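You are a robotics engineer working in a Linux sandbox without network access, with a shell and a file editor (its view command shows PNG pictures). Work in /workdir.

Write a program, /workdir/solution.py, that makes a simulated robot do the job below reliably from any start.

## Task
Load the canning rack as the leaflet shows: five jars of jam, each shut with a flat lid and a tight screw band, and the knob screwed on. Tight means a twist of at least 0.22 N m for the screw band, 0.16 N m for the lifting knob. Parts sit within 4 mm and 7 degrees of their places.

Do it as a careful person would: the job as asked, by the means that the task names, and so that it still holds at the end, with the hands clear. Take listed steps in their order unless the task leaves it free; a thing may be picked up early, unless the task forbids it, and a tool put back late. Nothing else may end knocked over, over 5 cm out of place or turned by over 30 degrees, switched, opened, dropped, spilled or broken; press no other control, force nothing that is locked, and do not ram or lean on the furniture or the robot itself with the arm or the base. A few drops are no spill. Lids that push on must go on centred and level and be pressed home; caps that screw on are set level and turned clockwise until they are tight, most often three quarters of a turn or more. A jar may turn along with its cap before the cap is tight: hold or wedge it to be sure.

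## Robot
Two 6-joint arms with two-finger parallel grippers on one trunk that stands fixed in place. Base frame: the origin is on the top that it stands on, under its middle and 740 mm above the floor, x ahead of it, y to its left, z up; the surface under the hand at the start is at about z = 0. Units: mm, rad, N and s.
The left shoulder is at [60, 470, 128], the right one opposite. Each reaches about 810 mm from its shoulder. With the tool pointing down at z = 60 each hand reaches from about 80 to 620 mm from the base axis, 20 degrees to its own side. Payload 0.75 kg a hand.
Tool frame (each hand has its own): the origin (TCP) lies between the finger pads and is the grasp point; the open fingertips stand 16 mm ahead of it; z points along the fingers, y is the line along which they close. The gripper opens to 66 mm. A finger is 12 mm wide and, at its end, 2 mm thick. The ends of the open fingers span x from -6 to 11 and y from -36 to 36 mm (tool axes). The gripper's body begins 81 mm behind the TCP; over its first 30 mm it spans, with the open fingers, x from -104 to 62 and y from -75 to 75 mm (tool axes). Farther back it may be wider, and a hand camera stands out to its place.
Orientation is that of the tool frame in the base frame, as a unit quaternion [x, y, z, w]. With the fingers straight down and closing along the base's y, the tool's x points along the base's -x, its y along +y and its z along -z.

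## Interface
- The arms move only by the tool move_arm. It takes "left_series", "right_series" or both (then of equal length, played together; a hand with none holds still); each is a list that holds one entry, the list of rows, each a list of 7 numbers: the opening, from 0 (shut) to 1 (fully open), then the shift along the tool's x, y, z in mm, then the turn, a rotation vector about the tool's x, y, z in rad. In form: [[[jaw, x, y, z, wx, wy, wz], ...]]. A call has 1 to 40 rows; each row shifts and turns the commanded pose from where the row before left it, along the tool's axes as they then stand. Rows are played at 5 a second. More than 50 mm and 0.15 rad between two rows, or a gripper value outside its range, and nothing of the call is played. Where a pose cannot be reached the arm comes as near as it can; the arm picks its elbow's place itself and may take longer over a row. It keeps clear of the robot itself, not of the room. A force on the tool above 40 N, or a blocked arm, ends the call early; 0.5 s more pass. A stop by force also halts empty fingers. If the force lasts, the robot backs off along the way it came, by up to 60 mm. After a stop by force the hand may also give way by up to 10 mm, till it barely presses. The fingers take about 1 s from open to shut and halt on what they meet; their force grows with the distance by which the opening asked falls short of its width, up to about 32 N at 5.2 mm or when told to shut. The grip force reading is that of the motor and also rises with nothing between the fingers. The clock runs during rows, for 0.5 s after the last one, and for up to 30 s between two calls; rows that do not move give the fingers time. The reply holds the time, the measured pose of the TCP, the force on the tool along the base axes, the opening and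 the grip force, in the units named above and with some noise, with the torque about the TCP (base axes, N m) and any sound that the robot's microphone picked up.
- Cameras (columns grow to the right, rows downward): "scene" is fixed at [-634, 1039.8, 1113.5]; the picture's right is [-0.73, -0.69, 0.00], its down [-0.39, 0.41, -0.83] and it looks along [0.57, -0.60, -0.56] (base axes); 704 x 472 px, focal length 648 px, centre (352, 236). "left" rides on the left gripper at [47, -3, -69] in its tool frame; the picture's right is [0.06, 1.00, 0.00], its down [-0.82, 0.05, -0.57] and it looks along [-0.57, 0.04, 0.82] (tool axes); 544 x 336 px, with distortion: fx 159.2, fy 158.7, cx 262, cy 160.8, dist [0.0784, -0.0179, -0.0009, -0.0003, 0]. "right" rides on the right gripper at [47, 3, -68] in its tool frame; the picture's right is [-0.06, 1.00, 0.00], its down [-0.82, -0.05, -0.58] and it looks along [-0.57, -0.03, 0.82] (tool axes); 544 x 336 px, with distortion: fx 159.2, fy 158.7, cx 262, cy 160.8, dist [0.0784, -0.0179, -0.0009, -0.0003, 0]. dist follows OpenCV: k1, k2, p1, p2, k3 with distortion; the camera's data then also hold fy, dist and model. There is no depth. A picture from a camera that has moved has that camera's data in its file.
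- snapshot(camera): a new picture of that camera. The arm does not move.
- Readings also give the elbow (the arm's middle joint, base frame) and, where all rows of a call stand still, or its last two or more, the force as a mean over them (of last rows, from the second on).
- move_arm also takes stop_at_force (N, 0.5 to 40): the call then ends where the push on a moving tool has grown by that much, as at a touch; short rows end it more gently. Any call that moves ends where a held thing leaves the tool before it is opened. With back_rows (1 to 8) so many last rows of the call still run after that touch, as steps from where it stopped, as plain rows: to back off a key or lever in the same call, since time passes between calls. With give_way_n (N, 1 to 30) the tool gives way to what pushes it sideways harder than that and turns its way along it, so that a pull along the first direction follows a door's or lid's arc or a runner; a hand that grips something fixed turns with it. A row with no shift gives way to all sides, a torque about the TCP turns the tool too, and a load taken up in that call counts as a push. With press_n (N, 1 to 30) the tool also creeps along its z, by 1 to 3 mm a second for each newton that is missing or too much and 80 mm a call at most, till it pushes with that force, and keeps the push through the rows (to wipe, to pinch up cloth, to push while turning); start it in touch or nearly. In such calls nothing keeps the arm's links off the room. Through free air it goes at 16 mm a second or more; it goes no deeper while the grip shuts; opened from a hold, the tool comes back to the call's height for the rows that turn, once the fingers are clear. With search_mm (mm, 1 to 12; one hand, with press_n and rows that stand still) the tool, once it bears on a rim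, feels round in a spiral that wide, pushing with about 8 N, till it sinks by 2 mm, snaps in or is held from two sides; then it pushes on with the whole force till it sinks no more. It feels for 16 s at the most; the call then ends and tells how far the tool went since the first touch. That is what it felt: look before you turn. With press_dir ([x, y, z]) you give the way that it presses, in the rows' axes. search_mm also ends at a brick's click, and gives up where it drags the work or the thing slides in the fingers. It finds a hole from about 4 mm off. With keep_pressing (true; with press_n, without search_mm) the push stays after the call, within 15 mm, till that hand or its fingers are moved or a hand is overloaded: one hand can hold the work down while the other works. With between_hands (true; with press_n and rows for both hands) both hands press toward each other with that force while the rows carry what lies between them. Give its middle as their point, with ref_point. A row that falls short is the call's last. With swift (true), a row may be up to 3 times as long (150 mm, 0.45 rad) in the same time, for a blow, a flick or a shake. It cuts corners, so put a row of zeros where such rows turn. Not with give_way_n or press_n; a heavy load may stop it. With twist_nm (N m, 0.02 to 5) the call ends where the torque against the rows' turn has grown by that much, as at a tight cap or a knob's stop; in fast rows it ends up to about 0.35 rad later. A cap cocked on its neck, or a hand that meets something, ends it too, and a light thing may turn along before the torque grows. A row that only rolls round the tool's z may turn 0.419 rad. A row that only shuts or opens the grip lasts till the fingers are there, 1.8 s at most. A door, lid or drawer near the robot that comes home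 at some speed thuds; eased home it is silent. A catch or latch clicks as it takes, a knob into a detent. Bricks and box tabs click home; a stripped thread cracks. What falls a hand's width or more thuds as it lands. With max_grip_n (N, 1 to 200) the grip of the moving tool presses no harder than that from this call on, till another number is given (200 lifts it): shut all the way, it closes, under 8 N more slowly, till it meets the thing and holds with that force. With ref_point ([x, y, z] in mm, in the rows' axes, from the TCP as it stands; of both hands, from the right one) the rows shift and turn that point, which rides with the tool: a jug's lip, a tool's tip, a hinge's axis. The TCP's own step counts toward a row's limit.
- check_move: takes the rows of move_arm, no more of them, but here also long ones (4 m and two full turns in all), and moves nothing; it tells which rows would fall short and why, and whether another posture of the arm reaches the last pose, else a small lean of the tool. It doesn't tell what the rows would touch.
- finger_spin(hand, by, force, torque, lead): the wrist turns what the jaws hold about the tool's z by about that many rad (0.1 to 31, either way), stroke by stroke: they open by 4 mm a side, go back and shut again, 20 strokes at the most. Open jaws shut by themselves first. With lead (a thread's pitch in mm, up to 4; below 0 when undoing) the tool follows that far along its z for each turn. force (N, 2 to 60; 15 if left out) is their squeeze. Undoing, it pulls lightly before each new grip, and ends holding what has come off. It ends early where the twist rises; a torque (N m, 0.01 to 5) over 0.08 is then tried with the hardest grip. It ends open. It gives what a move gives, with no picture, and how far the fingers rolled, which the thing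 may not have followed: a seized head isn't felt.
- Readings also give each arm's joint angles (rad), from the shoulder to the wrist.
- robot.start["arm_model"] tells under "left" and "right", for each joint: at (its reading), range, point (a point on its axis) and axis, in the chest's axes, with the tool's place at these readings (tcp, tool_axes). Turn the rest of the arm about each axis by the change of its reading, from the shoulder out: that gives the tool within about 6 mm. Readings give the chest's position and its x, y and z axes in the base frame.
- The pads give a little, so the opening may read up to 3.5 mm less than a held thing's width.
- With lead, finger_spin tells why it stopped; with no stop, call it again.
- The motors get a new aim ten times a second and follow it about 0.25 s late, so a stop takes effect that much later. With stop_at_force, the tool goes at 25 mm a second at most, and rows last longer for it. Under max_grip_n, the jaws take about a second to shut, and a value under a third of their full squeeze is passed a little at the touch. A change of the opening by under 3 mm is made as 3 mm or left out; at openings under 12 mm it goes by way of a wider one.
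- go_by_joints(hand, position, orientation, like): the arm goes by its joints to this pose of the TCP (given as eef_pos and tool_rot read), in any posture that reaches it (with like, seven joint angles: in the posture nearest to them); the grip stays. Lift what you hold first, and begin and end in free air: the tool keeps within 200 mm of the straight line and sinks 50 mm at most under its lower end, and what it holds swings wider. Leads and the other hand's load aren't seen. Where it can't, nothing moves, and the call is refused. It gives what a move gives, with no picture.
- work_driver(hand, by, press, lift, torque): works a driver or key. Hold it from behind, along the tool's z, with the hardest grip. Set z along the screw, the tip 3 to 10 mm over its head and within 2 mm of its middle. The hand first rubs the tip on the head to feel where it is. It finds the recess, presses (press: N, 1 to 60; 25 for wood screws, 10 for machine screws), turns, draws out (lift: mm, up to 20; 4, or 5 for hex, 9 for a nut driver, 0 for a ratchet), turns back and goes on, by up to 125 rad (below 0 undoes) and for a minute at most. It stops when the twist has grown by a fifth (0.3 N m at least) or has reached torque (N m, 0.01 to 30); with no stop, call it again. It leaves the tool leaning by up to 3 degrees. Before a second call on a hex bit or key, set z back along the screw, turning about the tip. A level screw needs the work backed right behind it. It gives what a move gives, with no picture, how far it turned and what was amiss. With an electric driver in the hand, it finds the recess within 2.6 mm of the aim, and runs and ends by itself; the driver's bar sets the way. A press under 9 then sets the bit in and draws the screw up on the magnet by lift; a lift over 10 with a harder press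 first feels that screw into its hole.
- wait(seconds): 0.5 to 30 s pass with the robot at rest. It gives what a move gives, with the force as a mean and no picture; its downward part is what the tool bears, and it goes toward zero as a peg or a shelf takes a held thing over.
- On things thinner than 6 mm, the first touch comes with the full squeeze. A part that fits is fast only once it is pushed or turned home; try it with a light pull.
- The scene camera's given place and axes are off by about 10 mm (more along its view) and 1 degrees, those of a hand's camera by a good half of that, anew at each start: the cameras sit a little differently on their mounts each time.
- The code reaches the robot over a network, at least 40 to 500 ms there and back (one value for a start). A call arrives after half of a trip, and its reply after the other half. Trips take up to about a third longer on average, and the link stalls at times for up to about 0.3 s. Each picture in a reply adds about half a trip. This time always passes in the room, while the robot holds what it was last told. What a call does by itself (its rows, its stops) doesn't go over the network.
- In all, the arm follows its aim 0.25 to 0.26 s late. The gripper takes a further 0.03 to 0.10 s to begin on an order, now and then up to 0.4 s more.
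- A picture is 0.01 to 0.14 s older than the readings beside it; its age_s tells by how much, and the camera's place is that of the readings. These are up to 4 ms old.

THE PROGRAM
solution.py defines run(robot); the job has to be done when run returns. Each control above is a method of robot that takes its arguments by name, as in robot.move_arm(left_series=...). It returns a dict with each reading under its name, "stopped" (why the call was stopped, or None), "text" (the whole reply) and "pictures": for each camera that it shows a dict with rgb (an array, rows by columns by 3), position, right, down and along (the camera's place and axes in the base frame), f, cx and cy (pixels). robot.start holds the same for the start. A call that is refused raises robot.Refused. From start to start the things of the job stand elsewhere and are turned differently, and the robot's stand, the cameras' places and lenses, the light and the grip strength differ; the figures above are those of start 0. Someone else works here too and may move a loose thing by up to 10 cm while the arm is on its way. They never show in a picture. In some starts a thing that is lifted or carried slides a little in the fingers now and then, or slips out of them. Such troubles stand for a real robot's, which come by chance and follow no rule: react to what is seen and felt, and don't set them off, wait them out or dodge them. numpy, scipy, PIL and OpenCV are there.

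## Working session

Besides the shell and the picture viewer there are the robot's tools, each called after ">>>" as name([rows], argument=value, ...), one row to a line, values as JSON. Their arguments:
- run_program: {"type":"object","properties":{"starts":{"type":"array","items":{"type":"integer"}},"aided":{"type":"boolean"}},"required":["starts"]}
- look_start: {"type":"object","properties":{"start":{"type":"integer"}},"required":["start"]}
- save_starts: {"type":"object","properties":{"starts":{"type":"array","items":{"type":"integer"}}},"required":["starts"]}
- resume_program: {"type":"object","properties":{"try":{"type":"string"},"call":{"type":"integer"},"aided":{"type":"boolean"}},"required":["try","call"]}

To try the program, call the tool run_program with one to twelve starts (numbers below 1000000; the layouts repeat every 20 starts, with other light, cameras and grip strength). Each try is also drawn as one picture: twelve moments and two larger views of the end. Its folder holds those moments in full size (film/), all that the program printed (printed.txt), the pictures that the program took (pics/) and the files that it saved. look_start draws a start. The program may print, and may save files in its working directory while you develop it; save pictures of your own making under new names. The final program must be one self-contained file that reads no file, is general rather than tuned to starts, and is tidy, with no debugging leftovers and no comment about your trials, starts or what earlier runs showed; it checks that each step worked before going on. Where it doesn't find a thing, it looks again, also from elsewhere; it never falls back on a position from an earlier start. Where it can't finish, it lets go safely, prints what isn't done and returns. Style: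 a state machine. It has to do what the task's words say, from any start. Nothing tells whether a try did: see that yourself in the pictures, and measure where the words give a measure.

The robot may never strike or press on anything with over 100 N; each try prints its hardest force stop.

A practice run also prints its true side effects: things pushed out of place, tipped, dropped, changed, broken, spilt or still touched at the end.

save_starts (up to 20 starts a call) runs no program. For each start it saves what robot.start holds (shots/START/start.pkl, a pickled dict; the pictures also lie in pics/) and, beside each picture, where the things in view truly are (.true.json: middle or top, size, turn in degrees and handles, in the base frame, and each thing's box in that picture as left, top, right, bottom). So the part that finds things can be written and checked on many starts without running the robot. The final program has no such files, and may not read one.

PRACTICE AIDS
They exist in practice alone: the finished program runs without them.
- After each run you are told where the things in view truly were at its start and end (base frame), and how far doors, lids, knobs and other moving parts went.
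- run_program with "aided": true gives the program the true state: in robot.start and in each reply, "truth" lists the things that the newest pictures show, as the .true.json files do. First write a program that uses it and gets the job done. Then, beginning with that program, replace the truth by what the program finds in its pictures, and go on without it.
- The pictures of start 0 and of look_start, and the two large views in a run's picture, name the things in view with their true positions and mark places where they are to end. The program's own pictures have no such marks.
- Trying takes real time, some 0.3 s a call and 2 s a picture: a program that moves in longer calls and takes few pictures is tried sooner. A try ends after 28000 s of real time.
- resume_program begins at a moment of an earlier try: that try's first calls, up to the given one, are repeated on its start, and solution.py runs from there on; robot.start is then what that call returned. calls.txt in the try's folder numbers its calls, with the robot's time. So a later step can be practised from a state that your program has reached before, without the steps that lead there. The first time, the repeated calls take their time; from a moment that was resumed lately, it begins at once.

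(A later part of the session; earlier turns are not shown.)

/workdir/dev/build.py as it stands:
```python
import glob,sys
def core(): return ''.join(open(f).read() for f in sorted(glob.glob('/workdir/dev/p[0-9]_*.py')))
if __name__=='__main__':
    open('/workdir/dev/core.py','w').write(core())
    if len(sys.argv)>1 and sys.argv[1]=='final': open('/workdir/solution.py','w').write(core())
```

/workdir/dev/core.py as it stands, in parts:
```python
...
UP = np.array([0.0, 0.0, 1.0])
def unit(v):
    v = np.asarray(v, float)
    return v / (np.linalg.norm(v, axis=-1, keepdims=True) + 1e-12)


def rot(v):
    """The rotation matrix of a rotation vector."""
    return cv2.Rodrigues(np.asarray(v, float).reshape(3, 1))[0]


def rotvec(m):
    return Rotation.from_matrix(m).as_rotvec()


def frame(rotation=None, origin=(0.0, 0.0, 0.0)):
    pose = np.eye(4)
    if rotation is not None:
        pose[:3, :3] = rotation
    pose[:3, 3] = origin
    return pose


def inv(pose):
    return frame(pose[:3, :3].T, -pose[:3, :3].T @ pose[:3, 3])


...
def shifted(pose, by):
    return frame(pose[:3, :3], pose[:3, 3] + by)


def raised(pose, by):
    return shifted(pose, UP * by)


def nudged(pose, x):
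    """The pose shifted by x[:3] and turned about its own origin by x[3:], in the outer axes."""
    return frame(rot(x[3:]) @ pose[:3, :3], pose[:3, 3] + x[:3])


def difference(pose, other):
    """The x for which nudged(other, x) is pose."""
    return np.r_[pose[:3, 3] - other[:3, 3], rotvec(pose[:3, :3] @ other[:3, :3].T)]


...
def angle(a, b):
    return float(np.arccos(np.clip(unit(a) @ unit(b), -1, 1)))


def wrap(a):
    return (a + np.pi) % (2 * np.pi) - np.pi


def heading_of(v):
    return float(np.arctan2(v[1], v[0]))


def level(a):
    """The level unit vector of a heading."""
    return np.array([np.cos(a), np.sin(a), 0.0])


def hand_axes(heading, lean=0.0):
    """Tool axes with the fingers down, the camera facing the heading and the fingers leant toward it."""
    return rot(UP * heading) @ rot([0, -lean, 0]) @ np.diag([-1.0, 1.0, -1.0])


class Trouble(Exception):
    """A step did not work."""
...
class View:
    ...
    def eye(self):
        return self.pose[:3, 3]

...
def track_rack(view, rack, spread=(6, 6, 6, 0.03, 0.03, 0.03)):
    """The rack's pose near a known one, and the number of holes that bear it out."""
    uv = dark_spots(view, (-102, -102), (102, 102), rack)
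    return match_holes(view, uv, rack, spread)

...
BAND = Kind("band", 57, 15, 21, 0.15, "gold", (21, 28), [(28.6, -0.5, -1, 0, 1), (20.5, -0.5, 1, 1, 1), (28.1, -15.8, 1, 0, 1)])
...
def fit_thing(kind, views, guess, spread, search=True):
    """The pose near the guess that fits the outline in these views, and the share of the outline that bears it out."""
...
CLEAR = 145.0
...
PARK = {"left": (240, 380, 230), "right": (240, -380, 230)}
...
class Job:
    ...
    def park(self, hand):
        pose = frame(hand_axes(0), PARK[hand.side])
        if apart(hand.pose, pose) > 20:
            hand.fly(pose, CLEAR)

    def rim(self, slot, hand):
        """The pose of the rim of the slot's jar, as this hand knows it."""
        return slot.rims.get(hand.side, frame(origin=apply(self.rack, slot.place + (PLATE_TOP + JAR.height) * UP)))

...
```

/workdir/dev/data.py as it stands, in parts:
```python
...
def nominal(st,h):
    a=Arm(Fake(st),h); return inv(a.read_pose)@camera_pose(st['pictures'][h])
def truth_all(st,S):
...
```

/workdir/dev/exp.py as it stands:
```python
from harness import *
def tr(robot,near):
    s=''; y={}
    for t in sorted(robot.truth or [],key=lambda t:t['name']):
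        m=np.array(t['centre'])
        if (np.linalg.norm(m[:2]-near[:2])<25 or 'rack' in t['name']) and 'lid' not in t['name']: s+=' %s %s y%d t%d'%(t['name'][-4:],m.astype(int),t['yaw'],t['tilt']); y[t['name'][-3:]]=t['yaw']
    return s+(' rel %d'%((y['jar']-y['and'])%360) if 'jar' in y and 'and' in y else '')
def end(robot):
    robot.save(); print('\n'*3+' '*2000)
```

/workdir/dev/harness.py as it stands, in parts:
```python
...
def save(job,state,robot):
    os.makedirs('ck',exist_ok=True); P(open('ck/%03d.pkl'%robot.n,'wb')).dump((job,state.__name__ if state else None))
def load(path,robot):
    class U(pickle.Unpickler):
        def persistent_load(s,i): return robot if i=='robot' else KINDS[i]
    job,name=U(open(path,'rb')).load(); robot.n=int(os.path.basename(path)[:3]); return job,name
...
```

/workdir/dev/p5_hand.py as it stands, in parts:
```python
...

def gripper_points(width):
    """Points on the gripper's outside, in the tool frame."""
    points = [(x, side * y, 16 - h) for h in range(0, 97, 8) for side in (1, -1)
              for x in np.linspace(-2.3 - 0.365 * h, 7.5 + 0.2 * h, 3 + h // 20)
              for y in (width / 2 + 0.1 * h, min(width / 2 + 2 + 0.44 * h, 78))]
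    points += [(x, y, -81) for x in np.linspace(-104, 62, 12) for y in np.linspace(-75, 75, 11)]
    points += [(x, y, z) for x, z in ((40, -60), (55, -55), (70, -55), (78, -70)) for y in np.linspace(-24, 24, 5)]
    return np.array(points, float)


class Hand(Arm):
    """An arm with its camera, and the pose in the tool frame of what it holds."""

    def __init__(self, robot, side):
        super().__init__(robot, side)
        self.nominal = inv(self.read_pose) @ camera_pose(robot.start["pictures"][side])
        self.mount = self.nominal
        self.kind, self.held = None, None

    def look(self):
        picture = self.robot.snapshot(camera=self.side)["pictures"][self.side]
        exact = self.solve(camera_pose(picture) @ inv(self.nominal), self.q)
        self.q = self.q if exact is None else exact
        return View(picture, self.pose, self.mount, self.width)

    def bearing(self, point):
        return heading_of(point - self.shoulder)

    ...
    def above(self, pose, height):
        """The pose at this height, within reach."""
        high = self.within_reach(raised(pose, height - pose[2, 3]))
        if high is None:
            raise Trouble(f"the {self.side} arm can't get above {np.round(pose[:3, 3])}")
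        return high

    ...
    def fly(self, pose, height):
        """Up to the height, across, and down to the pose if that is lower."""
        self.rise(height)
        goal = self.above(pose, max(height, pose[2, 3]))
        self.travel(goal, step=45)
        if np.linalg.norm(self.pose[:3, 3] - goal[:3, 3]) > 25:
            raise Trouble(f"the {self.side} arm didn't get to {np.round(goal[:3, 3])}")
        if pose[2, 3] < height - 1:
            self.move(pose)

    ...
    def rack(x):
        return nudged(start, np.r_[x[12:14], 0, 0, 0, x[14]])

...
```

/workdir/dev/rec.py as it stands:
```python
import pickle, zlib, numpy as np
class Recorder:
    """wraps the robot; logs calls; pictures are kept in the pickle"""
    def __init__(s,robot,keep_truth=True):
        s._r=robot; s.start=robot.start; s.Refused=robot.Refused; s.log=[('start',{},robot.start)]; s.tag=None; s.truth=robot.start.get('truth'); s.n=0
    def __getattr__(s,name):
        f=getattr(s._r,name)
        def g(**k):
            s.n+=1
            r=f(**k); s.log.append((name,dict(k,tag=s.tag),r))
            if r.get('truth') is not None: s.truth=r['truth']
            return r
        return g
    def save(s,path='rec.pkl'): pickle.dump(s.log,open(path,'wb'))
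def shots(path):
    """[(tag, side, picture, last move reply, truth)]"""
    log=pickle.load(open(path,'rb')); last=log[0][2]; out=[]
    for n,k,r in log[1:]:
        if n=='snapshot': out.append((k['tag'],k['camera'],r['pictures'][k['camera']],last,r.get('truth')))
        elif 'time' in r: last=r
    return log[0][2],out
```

View /workdir/v/a.png

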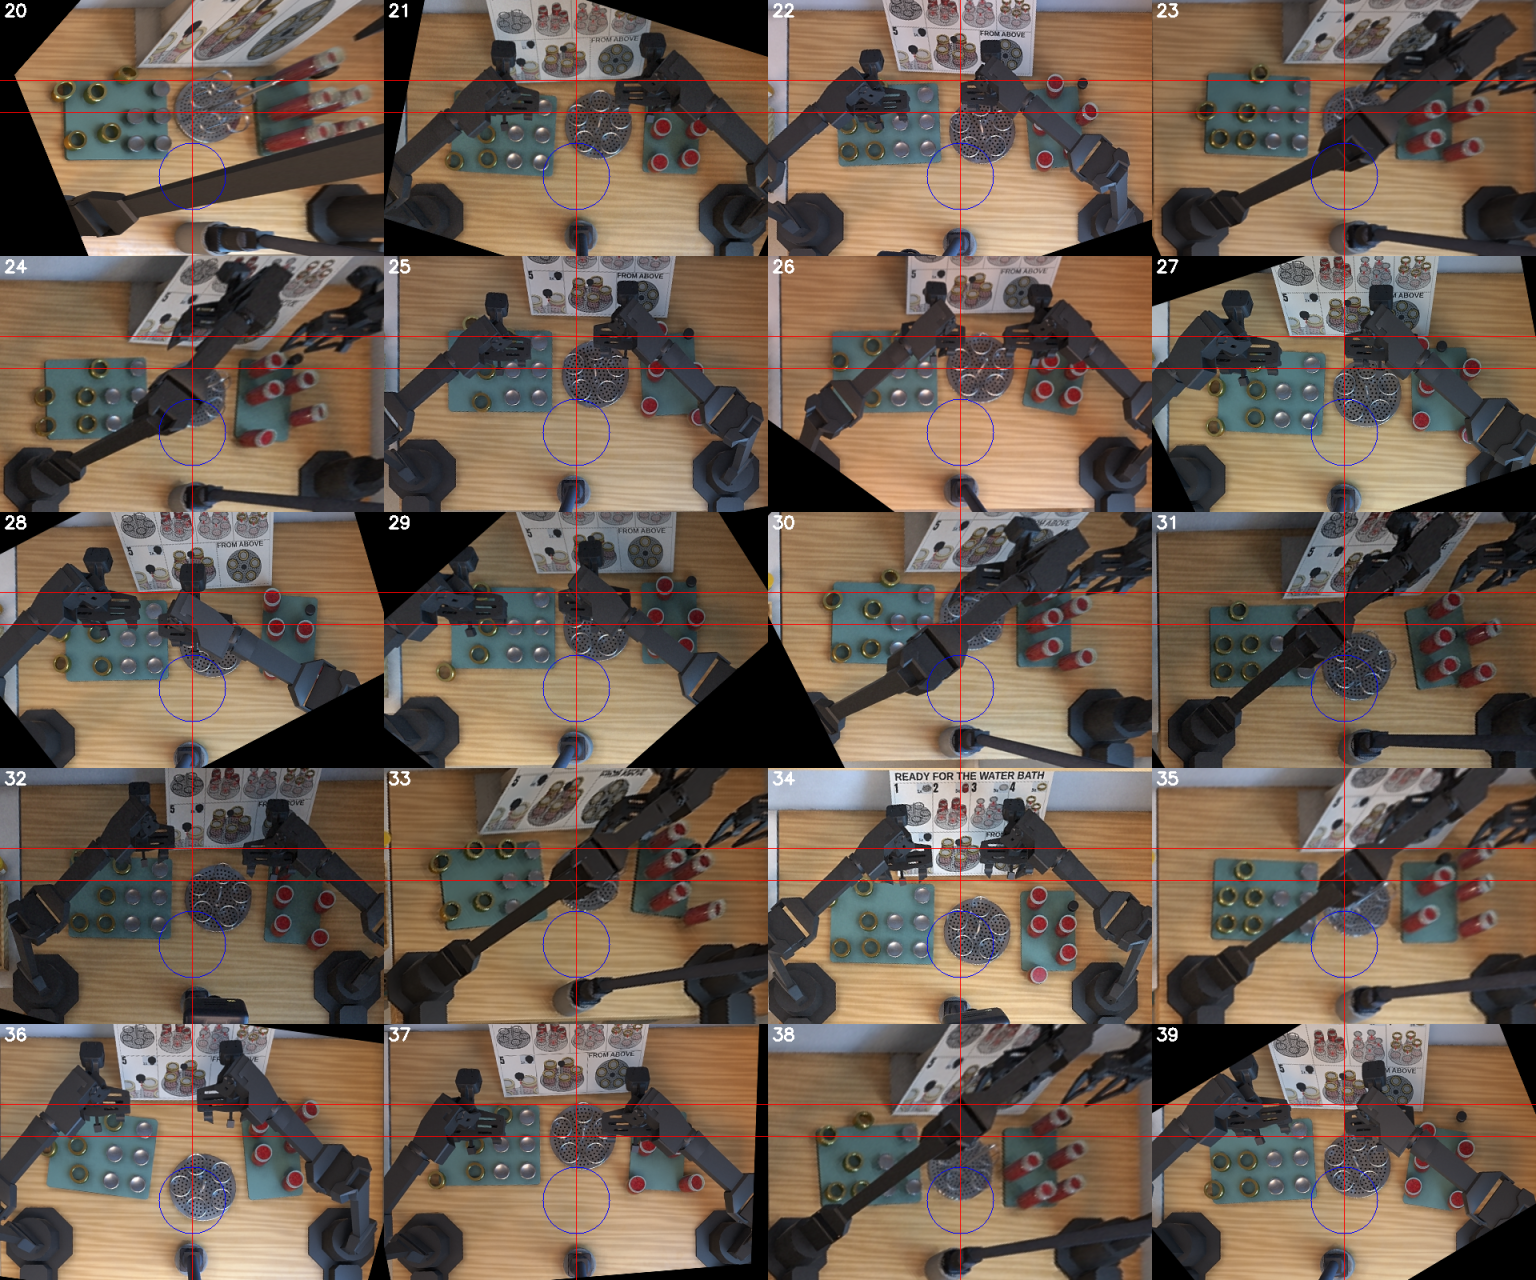

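```bash
cd /workdir
cat > dev/p2_arm.py <<'EOF'
# ---------------------------------------------------------------- the arms

JOINTS = [0, 1, 3, 4, 5, 6]
FULL_OPENING = 66.0
WEIGHTS = np.array([1, 1, 1, 200, 200, 200.0])
TRUST = np.array([0.004, 0.004, 0.004, 0.55, 0.55, 0.55])  # of the tool's readings, against those of the joints
STIFFNESS = np.array([43, 265, 227, 10.4, 37, 10.4])  # of the joints, N m per rad


class Arm:
    """One arm. Poses are true ones: the joint readings plus offsets that the pictures give."""

    def __init__(self, robot, side):
        self.robot, self.side = robot, side
        model = robot.start["arm_model"][side]
        chest = np.array(robot.start["chest position"])
        self.rest = np.array(model["at"])[JOINTS]
        self.limits = np.array(model["range"])[JOINTS]
        self.pivots = np.array(model["point"])[JOINTS] + chest
        self.axes = unit(np.array(model["axis"])[JOINTS])
        self.tool = frame(rot(rotvec(np.array(model["tool_axes"]).T)), np.array(model["tcp"]) + chest)
        self.shoulder = self.pivots[1]
        self.offsets = np.zeros(6)
        self.jaw = 1.0
        self.read(robot.start)
        self.aim = self.q + self.lag(self.q).mean(0)

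    # ---- kinematics

    def forward(self, q):
        """The tool's pose and Jacobian at these joint angles."""
        turn, shift = np.eye(3), np.zeros(3)
        axes, pivots = np.empty((6, 3)), np.empty((6, 3))
        for j in range(6):
            axes[j], pivots[j] = turn @ self.axes[j], turn @ self.pivots[j] + shift
            turn = turn @ rot(self.axes[j] * (q[j] - self.rest[j]))
            shift = pivots[j] - turn @ self.pivots[j]
        pose = frame(turn, shift) @ self.tool
        return pose, np.vstack([np.cross(axes, pose[:3, 3] - pivots).T, axes.T])

    def solve(self, pose, q):
        """The joint angles near q that give the pose, or None."""
        q = np.array(q, float)
        for _ in range(30):
            now, jacobian = self.forward(q)
            error = difference(pose, now) * WEIGHTS
            if np.linalg.norm(error) < 0.01:
                return q
            jacobian = jacobian * WEIGHTS[:, None]
            step = np.linalg.solve(jacobian.T @ jacobian + 4 * np.eye(6), jacobian.T @ error)
            q += step * min(1.0, 0.4 / (np.abs(step).max() + 1e-9))
        return None

    def wrist(self, pose):
        """The wrist's place, from the shoulder."""
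        return pose[:3, 3] - 200 * pose[:3, 2] - self.shoulder

    def allows(self, q, margin):
        return q is not None and bool((np.abs(q - self.offsets - self.limits.mean(1)) < np.ptp(self.limits, axis=1) / 2 - margin).all())

    def posture(self, pose, bend=1):
        """The elbow-up joint angles for a pose, with the wrist bent down (1) or up (-1); None if out of easy reach."""
        wrist = self.wrist(pose)
        if np.linalg.norm(wrist) > 590 or np.hypot(*wrist[:2]) < 135:
            return None
        q = self.rest * [0, 1, 1, 0, 1, 0]
        q[0] = self.axes[0, 2] * wrap(heading_of(wrist) - heading_of(self.wrist(self.forward(q)[0])))
        q = self.solve(frame(hand_axes(heading_of(wrist)), self.shoulder + wrist - 200 * UP), q)
        if q is None:
            return None
        hanging, jacobian = self.forward(q)
        forearm = jacobian[3:, 3]
        was, now = unit(np.cross(forearm, hanging[:3, 2])), bend * unit(np.cross(forearm, pose[:3, 2]))
        q[3] += np.arctan2(np.cross(was, now) @ forearm, was @ now)
        q[4] = bend * angle(forearm, pose[:3, 2])
        q[5] = wrap(q[5] + difference(pose, self.forward(q)[0])[3:] @ pose[:3, 2])
        q = self.solve(pose, q)
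        return q if self.allows(q, 0.08) else None

    def lag(self, q):
        """How far each joint's aim lies from the joint while it moves up (row 0) or down (row 1)."""
        far = np.hypot(*self.wrist(self.forward(q)[0])[:2]) - 238
        return 1e-3 * np.array([[2.3, -0.7 - 0.018 * far, -1.0, 3.3, 4.3, 2.5],
                                [-2.3, -14.0 - 0.081 * far, -16.0, -3.3, -3.5, -2.5]])

    # ---- readings

    def read(self, reply):
        self.reply = reply
        q = np.array(reply[self.side + "_joint angles"])[JOINTS]
        told = frame(Rotation.from_quat(reply[self.side + "_tool_rot"]).as_matrix(), reply[self.side + "_eef_pos"])
        pose, jacobian = self.forward(q)
        weighted = jacobian.T * TRUST ** 2
        self.q = q + np.linalg.solve(weighted @ jacobian + np.eye(6), weighted @ difference(told, pose))
        self.width = float(reply[self.side + "_width"])
        self.twist = float(-np.array(reply[self.side + "_moment"]) @ -told[:3, 2])

    @property
    def pose(self):
        return self.forward(self.q + self.offsets)[0]

    # ---- rows

    def still(self, count):
        return [[self.jaw, 0, 0, 0, 0, 0, 0]] * count

    def steer(self, aim):
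        """The rows that take the joints' aim there."""
        start, rows = self.forward(self.aim)[0], []
        gap = difference(self.forward(aim)[0], start)
        count = int(max(1, np.ceil(np.linalg.norm(gap[:3]) / 49), np.ceil(np.linalg.norm(gap[3:]) / 0.148)))
        for i in range(count):
            leg = inv(nudged(start, gap * i / count)) @ nudged(start, gap * (i + 1) / count)
            rows.append([self.jaw, *leg[:3, 3], *rotvec(leg[:3, :3])])
        self.aim = aim
        return rows

    def roll(self, by, step=0.4):
        """The rows that turn the last joint alone."""
        count = int(np.ceil(abs(by) / step))
        self.aim = self.aim + [0, 0, 0, 0, 0, by]
        return [[self.jaw, 0, 0, 0, 0, 0, by / count]] * count

    def bear(self, weight):
        """The rows that make the tool, where it stands, press down with this force; 0 eases it."""
        yields = -self.forward(self.q + self.offsets)[1][2] * weight / 1000 / STIFFNESS
        up, down = self.lag(self.q)
        return self.steer(self.q + yields + (up + down) / 2 + np.clip(yields / 0.004, -1, 1) * (up - down) / 2)

    def play(self, rows, **options):
        """Plays the rows; tells whether the arm went all the way."""
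        for first in range(0, len(rows), 40):
            series = [[[float(v) for v in row] for row in rows[first:first + 40]]]
            self.read(self.robot.move_arm(**{self.side + "_series": series}, **options))
            if self.reply["stopped"]:
                break
        if self.reply["stopped"] or np.abs(self.aim - self.q).max() > 0.13:
            up, down = self.q + self.lag(self.q)
            self.aim = np.clip(self.q, down, up)
            return False
        return True

    def set_jaw(self, width, **options):
        self.jaw = float(np.clip(width / FULL_OPENING, 0, 1))
        self.play(self.still(3), **options)

    # ---- moves

    def track(self, poses, step):
        """Joint readings, one set a row, along straight lines through the poses."""
        q, here, track = self.q + self.offsets, self.pose, []
        for pose, stride in zip(poses, np.broadcast_to(step, len(poses))):
            gap = difference(pose, here)
            count = int(max(1, np.ceil(np.linalg.norm(gap[:3]) / stride), np.ceil(np.linalg.norm(gap[3:]) / 0.12)))
            for i in range(1, count + 1):
                q = self.solve(nudged(here, gap * i / count), q)
                if not self.allows(q, 0):
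                    raise Trouble(f"the {self.side} arm can't reach {np.round(pose[:3, 3])}")
                track.append(q - self.offsets)
            here = pose
        return track

    def move(self, *poses, step=30.0, free=True, settle=2):
        """Straight lines through the poses, aiming each joint ahead by its sag and friction.

        In free air, what the joints then lag by corrects the aim. Tells whether the whole way was run.
        """
        rows, start, q, way = [], self.q, self.q, np.zeros(6)
        for goal in self.track(poses, step):
            moves = np.abs(goal - q) > 5e-4
            way, q = np.where(moves, np.sign(goal - q), way), np.where(moves, goal, q)
            up, down = q + self.lag(q)
            rows += self.steer(np.where(way > 0, up, np.where(way < 0, down, np.clip(self.aim, down, up))))
        if not self.play(rows + self.still(settle)):
            return False
        if free and settle:
            up, down = self.q + self.lag(self.q)
            slid = (way != 0) & ((np.abs(self.q - start) > 8e-4) | ((q - self.q) * way > 0))
            self.aim = np.where(slid, self.aim + 0.85 * (np.where(way > 0, up, down) - self.aim), self.aim)
        return True

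    def travel(self, pose, step=45.0):
        """To a far pose in free air, by an even change of the joints at an even height."""
        goal = self.posture(pose)
        if goal is None:
            raise Trouble(f"the {self.side} arm can't reach {np.round(pose[:3, 3])}")
        start, low, high = self.q + self.offsets, self.pose[2, 3], pose[2, 3]
        way = [self.forward(start + (goal - start) * t)[0] for t in np.linspace(0, 1, 9)[1:]]
        for t, stop in zip(np.linspace(0, 1, 9)[1:], way):
            stop[2, 3] = low + (high - low) * t
        gaps = [difference(b, a) for a, b in zip([self.pose] + way, way)]
        size = max(max(np.linalg.norm(g[:3]) / step, np.linalg.norm(g[3:]) / 0.12) for g in gaps)
        return self.move(*(way if size > 0.6 else way[1::2] if size > 0.25 else way[-1:]), step=step)

    def swing_to(self, q):
        """By the joints to another posture, in free air."""
        aim = q - self.offsets + self.lag(q).mean(0)
        pose = self.forward(aim)[0]
        self.read(self.robot.go_by_joints(hand=self.side, position=pose[:3, 3].tolist(), like=np.insert(aim, 2, 0).tolist(),
                                          orientation=Rotation.from_matrix(pose[:3, :3]).as_quat().tolist()))
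        self.aim = aim
        if np.abs(aim - self.q).max() > 0.13:
            self.aim = self.q
            raise Trouble(f"the {self.side} arm didn't get into its posture")

    def settle_at(self, pose, within=0.7, step=15.0):
        """Moves to the pose and takes out what is left of the error."""
        for _ in range(3):
            self.move(pose, step=step)
            if np.linalg.norm(difference(pose, self.pose) * [1, 1, 0.6, 60, 60, 30]) < within:
                break
EOF
python3 - <<'EOF'
import re
s=open('/workdir/dev/p2_arm.py').read()
s=s.replace('''self.twist = float(-np.array(reply[self.side + "_moment"]) @ -told[:3, 2])''','''self.twist = float(-told[:3, 2] @ reply[self.side + "_moment"])''')
open('/workdir/dev/p2_arm.py','w').write(s)
s=open('/workdir/dev/p5_hand.py').read()
a=s.index('def gripper_points'); b=s.index('class Hand')
s=s[:a]+'''def box(*spans):
    return np.stack(np.meshgrid(*[np.linspace(a, b, int(np.ceil((b - a) / 12)) + 1) for a, b in spans]), -1).reshape(-1, 3)


def gripper_points(width):
    """Points of the gripper in the tool frame: fingers, rail, bracket, camera and wrist."""
    fingers = [(x, side * (width / 2 + y), 16 - h) for h in range(0, 97, 6) for side in (1, -1)
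               for x in np.linspace(max(-2.3 - 0.365 * h, -28), min(7.5 + 0.2 * h, 20), 3 + h // 16)
               for y in (0.1 * h, min(2 + 0.44 * h, 34))]
    return np.vstack([fingers, box((-28, 22), (-75, 75), (-108, -81)), box((-106, -20), (-25, 25), (-140, -94)),
                      box((30, 62), (-16, 16), (-88, -57)), box((-28, 28), (-35, 35), (-230, -108))])


'''+s[b:]
s=s.replace('inv(self.read_pose) @ camera_pose','inv(self.tool) @ camera_pose').replace('self.travel(goal, step=45)','self.travel(goal)')
open('/workdir/dev/p5_hand.py','w').write(s)
s=open('/workdir/dev/data.py').read().replace('inv(a.read_pose)@camera_pose','inv(a.tool)@camera_pose'); open('/workdir/dev/data.py','w').write(s)
EOF
python3 dev/build.py; cat > solution.py <<'EOF'
import sys; sys.path.insert(0,'/workdir/dev')
from exp import *
def run(robot):
    robot=Recorder(robot); job,name=load('/workdir/runs/008_start3/ck/371.pkl',robot)
    try:
        L,R=job.left,job.right; job.park(L); job.kind=BAND; job.lean=0
        def see(h,s,z):
            v=h.look(); rack,n=track_rack(v,job.rack,(4,4,1.5,.006,.006,.03)); print('rack',n,rack[:3,3])
            if n>20: job.rack=rack
            p,q=fit_thing(BAND,[v],raised(job.rim(s,h),z),[2.5,2.5,2.5,.02,.02]); print('band',p[:3,3],p[:3,2],'%.2f'%q,tr(robot,p[:3,3])); return p
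        S=[min(job.slots,key=lambda s:np.linalg.norm(job.rim(s,R)[:2,3]-w)) for w in ((276,-8),(148,-44))]
        for s,h0,sw in zip(S,(1.7,.5),(3.4,3.2)):
            h=R; top=raised(job.rim(s,h),9.5); hd=h.bearing(top[:3,3]); h.jaw=1.0
            h.fly(frame(hand_axes(hd+min(h0,.5)),[*top[:2,3],CLEAR]),CLEAR); p=see(h,s,9.5)
            g=frame(hand_axes(hd+h0),[*p[:2,3],81.5+8]); h.move(raised(g,25)); h.settle_at(g,step=10)
            for k in range(3):
                h.set_jaw(0,max_grip_n=200); z=h.pose[:3,3]
                ok=h.play(h.bear(9)+h.roll(sw)); print(ok,'w',h.width,'lag',(h.aim-h.q)*1e3,'tw %.2f'%h.twist,h.pose[:3,3]-z,h.reply['right_contact_force'])
                rows=h.bear(0)+h.still(1); h.jaw=1.0; h.play(rows+h.still(2)+(h.roll(-sw) if k<2 else [])); print('  back',h.pose[:3,3]-g[:3,3])
            h.move(raised(h.pose,30),h.above(frame(hand_axes(hd-1),g[:3,3]),CLEAR)); s.top=see(h,s,4.5)
        job.park(R); print('CK',robot.n); save(job,job.plan,robot)
        for s,H,T,d in zip(S,(L,R),(R,L),(.66,-2.0)):
            c=s.top[:3,3]*[1,1,0]; ax=hand_axes(d+np.pi,np.pi/2-.42); hp=frame(ax,c+44*UP-ax@[2.6,0,11]); back=25*level(d)
            H.jaw=1.0; q=H.posture(raised(shifted(hp,back),110),-1); print(np.degrees(q)); H.swing_to(q)
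            H.move(raised(shifted(hp,back),60)); v=H.look(); p,qq=fit_thing(BAND,[v],s.top,[2.5,2.5,2.5,.005,.005]); print('Hsee',difference(p,s.top)[:3],qq)
            H.move(raised(shifted(hp,back),12)); H.settle_at(shifted(hp,back),1.5); H.move(hp,step=10); print('H',difference(H.pose,hp)); H.look()
            H.set_jaw(0,max_grip_n=200); H.play(H.bear(0)); print('Hw',H.width,difference(H.pose,hp))
            ax=hand_axes(d+.08,.47); tp=frame(ax,c+69*UP-ax@[2.6,0,13]); T.jaw=1.0; T.fly(raised(tp,65),CLEAR); p=see(T,s,4.5)
            c=p[:3,3]*[1,1,0]; tp=frame(ax,c+69*UP-ax@[2.6,0,13]); print(T.move(raised(tp,18))); T.settle_at(tp,1.2,8); print('T',difference(T.pose,tp))
            robot.snapshot(camera='scene'); T.set_jaw(0,max_grip_n=200); print('Tw',T.width); tp=T.pose
            for k in range(1,8):
                ok=T.play(T.roll(.035,.02)); T.look(); H.read(T.reply)
                print(k,ok,'tw %.2f'%T.twist,'lag',(T.aim-T.q)*1e3,T.reply[T.side+'_moment'],H.reply[H.side+'_moment'],difference(T.pose,tp)[3:],tr(robot,c),T.reply.get('sound'))
            robot.snapshot(camera='scene')
            rows=T.bear(0); T.jaw=1.0; T.play(rows+T.still(3)); T.move(raised(T.pose,70)); job.park(T)
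            H.set_jaw(66); H.move(shifted(hp,back),raised(shifted(hp,back),110)); H.swing_to(H.posture(frame(hand_axes(0),PARK[H.side])))
    except Exception: traceback.print_exc(file=sys.stdout)
    end(robot)
EOF
```

```text
(no output)
```

>>> resume_program(try="008_start3", call=371, aided=true)

```text
start 3: the program ran to its end; ended at 699 s after 106 calls; force stops 0; side effects: none; picture: runs/015_start3/film.png
truly, at the start (base frame, mm): canning rack middle [371.0, -35.0, 50.0], turned -93.0 degrees; canning jar middle [286.0, -203.0, 41.0], turned 88.0 degrees; flat lid middle [297.0, 154.0, 19.0], turned 87.0 degrees; canning jar middle [372.0, -206.0, 41.0], turned 88.0 degrees; flat lid middle [381.0, 149.0, 19.0], turned 87.0 degrees; canning jar middle [458.0, -209.0, 41.0], turned 88.0 degrees; flat lid middle [465.0, 145.0, 19.0], turned 87.0 degrees; canning jar middle [260.0, -317.0, 41.0], turned 20.0 degrees; flat lid middle [301.0, 235.0, 19.0], turned 87.0 degrees; canning jar middle [381.0, -333.0, 41.0], turned 56.0 degrees; flat lid middle [385.0, 231.0, 19.0], turned 87.0 degrees; screw band middle [305.0, 317.0, 16.0], turned 87.0 degrees; screw band middle [389.0, 313.0, 16.0], turned 87.0 degrees; screw band middle [510.0, 274.0, 16.0], turned -118.0 degrees; screw band middle [310.0, 399.0, 16.0], turned 87.0 degrees; screw band middle [396.0, 439.0, 14.0], turned 66.0 degrees
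truly, at the end (base frame, mm): canning rack middle [207.0, -5.0, 50.0], turned -93.0 degrees; canning jar middle [233.0, 60.0, 39.0], turned 122.0 degrees; flat lid middle [148.0, -40.0, 72.0], turned -35.0 degrees; canning jar middle [153.0, 38.0, 39.0], turned -38.0 degrees; flat lid middle [233.0, 60.0, 72.0], turned 67.0 degrees; canning jar middle [148.0, -40.0, 39.0], turned -19.0 degrees; flat lid middle [153.0, 37.0, 72.0], turned 93.0 degrees; canning jar middle [275.0, -10.0, 39.0], turned -16.0 degrees; flat lid middle [225.0, -72.0, 72.0], turned 57.0 degrees; canning jar middle [226.0, -72.0, 39.0], turned -98.0 degrees; flat lid middle [276.0, -10.0, 72.0], turned -28.0 degrees; screw band middle [275.0, -10.0, 69.0], turned -169.0 degrees; screw band middle [148.0, -40.0, 69.0], turned -88.0 degrees; screw band middle [152.0, 31.0, 75.0], turned -129.0 degrees; screw band middle [226.0, -72.0, 74.0], turned 53.0 degrees; screw band middle [236.0, 56.0, 75.0], turned 75.0 degrees
19 t1 rack [207  -5  50] y-93 t0 band [148 -40  70] y-87 t1 rel 68 None
6 False tw 0.60 lag [-2.11 -1.01 -7.65 -0.33  1.99 -0.81] [0.22, 0.42, 0.44] [-0.5, -0.25, -0.43] [-0.02 -0.05 -0.12]   jar [148 -40  40] y-19 t1 rack [207  -5  50] y-93 t0 band [148 -40  70] y-87 t1 rel 68 None
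7 True tw 0.71 lag [-2.09 -0.55 -8.09 -4.82  3.29 62.84] [0.34, 0.67, 0.42] [-0.36, -0.41, -0.41] [-0.02 -0.06 -0.14]   jar [148 -40  40] y-19 t1 rack [207  -5  50] y-93 t0 band [148 -40  70] y-87 t1 rel 68 None
```

```bash
cd /workdir/runs/015_start3; grep -v '^left_\|^chest\|^ *$' printed.txt
```

```text
rack 14 [200.87  -4.74  -0.73]
band [271.01  -6.71  81.99] [0.   0.01 1.  ] 0.81   jar [276  -8  39] y115 t0 rack [207  -5  50] y-93 t0 band [276  -8  74] y57 t0 rel 58
True w 55.2 lag [ 1.88 12.39  0.66  1.88  6.38 12.08] tw 0.06 [ 0.63 -1.67 -2.6 ] [3.0, 4.1, 14.4]
  back [ 0.71 -1.24 -2.29]
True w 55.4 lag [-0.48 10.4   4.31 -1.98  4.05  7.49] tw 0.01 [-1.14 -0.46 -2.53] [0.8, -0.3, 11.8]
  back [ 0.03 -1.35 -4.38]
True w 55.9 lag [ 0.05 13.74  2.87  0.58  1.24 13.79] tw 0.14 [-0.52 -1.58 -1.23] [-1.4, -3.7, 11.5]
  back [-0.2  -3.16 -7.27]
rack 31 [202.16  -5.38   1.28]
band [271.61  -9.72  76.38] [ 0.   -0.01  1.  ] 0.85   jar [276  -9  39] y-16 t0 rack [207  -5  50] y-93 t0 band [276  -9  69] y-165 t0 rel 149
rack 53 [201.12  -3.4    1.57]
band [143.16 -42.75  81.44] [ 0.   -0.03  1.  ] 0.78   jar [148 -43  39] y76 t0 rack [207  -5  50] y-93 t0 band [148 -43  74] y102 t0 rel 334
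True w 55.6 lag [ 2.52  8.42  5.46 -4.06 -1.83 14.29] tw 0.04 [ 0.04 -2.17 -2.25] [0.0, -4.1, 12.6]
  back [-0.11 -1.58 -1.45]
True w 55.0 lag [-2.99  4.81  9.51 -2.18  6.23 13.03] tw -0.02 [-1.19  1.12 -2.62] [1.4, 2.7, 9.7]
  back [-0.66  0.3  -2.67]
True w 55.2 lag [ 4.05  8.36  8.52 -1.76 -3.56 25.84] tw 0.13 [ 1.62 -1.7  -1.37] [0.1, -2.0, 15.3]
  back [ 0.59 -1.3  -3.7 ]
rack 41 [202.27  -5.11   1.1 ]
band [144.22 -41.3   78.28] [0.03 0.01 1.  ] 0.74   jar [148 -40  39] y-19 t0 rack [207  -5  50] y-93 t0 band [148 -40  69] y-86 t0 rel 67
CK 403
[  42.23   37.43   69.58 -115.92  -91.8    70.4 ]
Hsee [ 2.7   6.25 -0.33] 0.40594059405940597
H [ 1.41 -0.46 -0.05  0.   -0.   -0.  ]
Hw 53.2 [ 1.28 -0.59 -0.44 -0.   -0.    0.  ]
rack 0 [202.27  -5.11   1.1 ]
band [271.05 -10.71  78.51] [0.01 0.02 1.  ] 0.86   jar [276 -11  39] y-16 t0 rack [207  -5  50] y-93 t0 band [276 -10  70] y-165 t0 rel 149
True
T [ 0.39 -0.16  0.13 -0.   -0.   -0.  ]
Tw 55.6
1 True tw 0.18 lag [-0.16 -5.23 -1.2  -3.18  0.07 38.95] [0.23, -0.15, 0.24] [0.0, 0.16, -0.03] [ 0.  0. -0.]   jar [276 -11  39] y-16 t0 rack [207  -5  50] y-93 t0 band [276 -10  69] y-165 t0 rel 149 None
2 True tw 0.33 lag [-1.32 -5.96 -0.57  1.71 -1.36 54.28] [-0.29, 0.03, 0.27] [0.15, 0.0, -0.04] [ 0.    0.   -0.01]   jar [276 -10  39] y-16 t0 rack [207  -5  50] y-93 t0 band [276 -10  69] y-166 t0 rel 150 None
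3 True tw 0.55 lag [-0.91 -5.67 -1.08  1.67 -1.3  81.77] [-0.31, -0.24, 0.42] [0.23, 0.06, -0.14] [ 0.01  0.01 -0.02]   jar [276 -10  39] y-16 t0 rack [207  -5  50] y-93 t0 band [276 -10  69] y-166 t0 rel 150 None
4 True tw 0.83 lag [-2.46 -5.05 -1.77  4.39 -3.68 94.37] [-0.11, -0.55, 0.7] [0.34, 0.15, -0.29] [ 0.01  0.01 -0.04]   jar [276 -10  39] y-16 t0 rack [207  -5  50] y-93 t0 band [276 -11  69] y-167 t1 rel 151 None
5 True tw 0.92 lag [ -2.97  -5.48  -0.15   4.29  -5.66 111.95] [-0.25, -0.5, 0.76] [0.35, 0.15, -0.39] [ 0.02  0.02 -0.06]   jar [275 -10  39] y-16 t1 rack [207  -5  50] y-93 t0 band [276 -11  69] y-168 t1 rel 152 None
6 True tw 0.88 lag [ -3.82  -4.81  -1.76   8.56  -4.99 107.37] [-0.43, -0.35, 0.7] [0.34, 0.21, -0.37] [ 0.03  0.02 -0.09]   jar [275 -10  39] y-16 t1 rack [207  -5  50] y-93 t0 band [275 -11  70] y-169 t1 rel 153 None
7 True tw 0.84 lag [ -4.28  -5.86  -1.45   9.48  -5.08 102.21] [-0.62, -0.37, 0.57] [0.28, 0.3, -0.37] [ 0.04  0.04 -0.12]   jar [275 -10  39] y-16 t1 rack [207  -5  50] y-93 t0 band [275 -10  70] y-169 t1 rel 153 None
[ 91.43 -11.03 140.7   62.4  -26.87 -48.4 ]
Hsee [-0.46  1.15  0.51] 0.4752475247524752
H [ 0.21  2.37 -0.37  0.    0.    0.  ]
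Hw 54.0 [ 0.36  2.5  -0.29  0.   -0.    0.01]
rack 9 [200.61  -5.48   1.33]
band [142.74 -40.44  79.61] [ 0.   -0.04  1.  ] 0.61   jar [148 -40  39] y-19 t0 rack [207  -5  50] y-93 t0 band [148 -40  69] y-86 t0 rel 67
True
T [ 0.83 -0.04 -1.09  0.   -0.    0.  ]
Tw 55.6
1 True tw 0.21 lag [  1.55 -24.42 -10.26   1.34   0.38  36.16] [0.12, -0.05, 0.24] [-0.38, 0.02, -0.16] [ 0.  0. -0.]   jar [148 -40  39] y-19 t0 rack [207  -5  50] y-93 t0 band [148 -40  69] y-86 t0 rel 67 None
2 True tw 0.42 lag [  1.22 -24.05 -11.26   0.24   1.39  83.76] [0.33, 0.31, 0.27] [-0.28, -0.16, -0.31] [-0.   -0.   -0.01]   jar [148 -40  39] y-19 t0 rack [207  -5  50] y-93 t0 band [148 -40  69] y-86 t0 rel 67 None
3 False tw 0.54 lag [-2.    0.18 -8.83  0.44  2.87 -0.09] [0.32, 0.38, 0.37] [-0.39, -0.18, -0.39] [-0.01 -0.01 -0.03]   jar [148 -40  39] y-19 t1 rack [207  -5  50] y-93 t0 band [148 -40  69] y-87 t1 rel 68 None
4 True tw 0.59 lag [-0.65  0.54 -9.94 -4.3   2.81 68.48] [0.13, 0.35, 0.47] [-0.35, -0.24, -0.41] [-0.01 -0.02 -0.06]   jar [148 -40  39] y-19 t1 rack [207  -5  50] y-93 t0 band [148 -40  70] y-87 t1 rel 68 None
5 True tw 0.75 lag [ -1.27   0.8  -10.05  -2.84   2.79 123.91] [-0.16, 0.52, 0.61] [-0.37, -0.27, -0.41] [-0.01 -0.03 -0.08]   jar [148 -40  39] y-19 t1 rack [207  -5  50] y-93 t0 band [148 -40  70] y-87 t1 rel 68 None
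6 False tw 0.60 lag [-2.11 -1.01 -7.65 -0.33  1.99 -0.81] [0.22, 0.42, 0.44] [-0.5, -0.25, -0.43] [-0.02 -0.05 -0.12]   jar [148 -40  40] y-19 t1 rack [207  -5  50] y-93 t0 band [148 -40  70] y-87 t1 rel 68 None
7 True tw 0.71 lag [-2.09 -0.55 -8.09 -4.82  3.29 62.84] [0.34, 0.67, 0.42] [-0.36, -0.41, -0.41] [-0.02 -0.06 -0.14]   jar [148 -40  40] y-19 t1 rack [207  -5  50] y-93 t0 band [148 -40  70] y-87 t1 rel 68 None
```

```bash
cd /workdir; ls dev runs; wc -l dev/*.py solution.py
```

```text
dev:
__pycache__
build.py
core.py
data.py
dettest.py
dims.py
exp.py
finger.pkl
fingerba.py
fric.py
geo.py
harness.py
kin.py
kinfit.pkl
kinfit.py
kinobs.pkl
lagfit.py
lib0.py
mounts.pkl
offsets.pkl
p1_base.py
p2_arm.py
p3_view.py
p4_things.py
p5_hand.py
p6_job.py
rack0.py
rack1.py
rack2.py
rackposes.pkl
racks.pkl
rec.py
sheet.py
vis0.py

runs:
002_start0
003_start0
003_start3
004_start0
004_start3
005_start0
006_start20
006_start21
006_start22
006_start23
006_start24
006_start25
006_start26
006_start27
006_start28
006_start29
007_start30
007_start31
007_start32
007_start33
007_start34
007_start35
007_start36
007_start37
007_start38
007_start39
008_start3
009_start3
010_start3
011_start3
012_start3
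013_start3
014_start3
015_start3
     5 dev/build.py
  1172 dev/core.py
    37 dev/data.py
    28 dev/dettest.py
    30 dev/dims.py
     9 dev/exp.py
   106 dev/fingerba.py
    26 dev/fric.py
    33 dev/geo.py
    26 dev/harness.py
    21 dev/kin.py
    33 dev/kinfit.py
    41 dev/lagfit.py
    31 dev/lib0.py
    94 dev/p1_base.py
   211 dev/p2_arm.py
   271 dev/p3_view.py
   149 dev/p4_things.py
    94 dev/p5_hand.py
   353 dev/p6_job.py
    11 dev/rack0.py
    23 dev/rack1.py
    41 dev/rack2.py
    21 dev/rec.py
    14 dev/sheet.py
    18 dev/vis0.py
    38 solution.py
  2936 total
```

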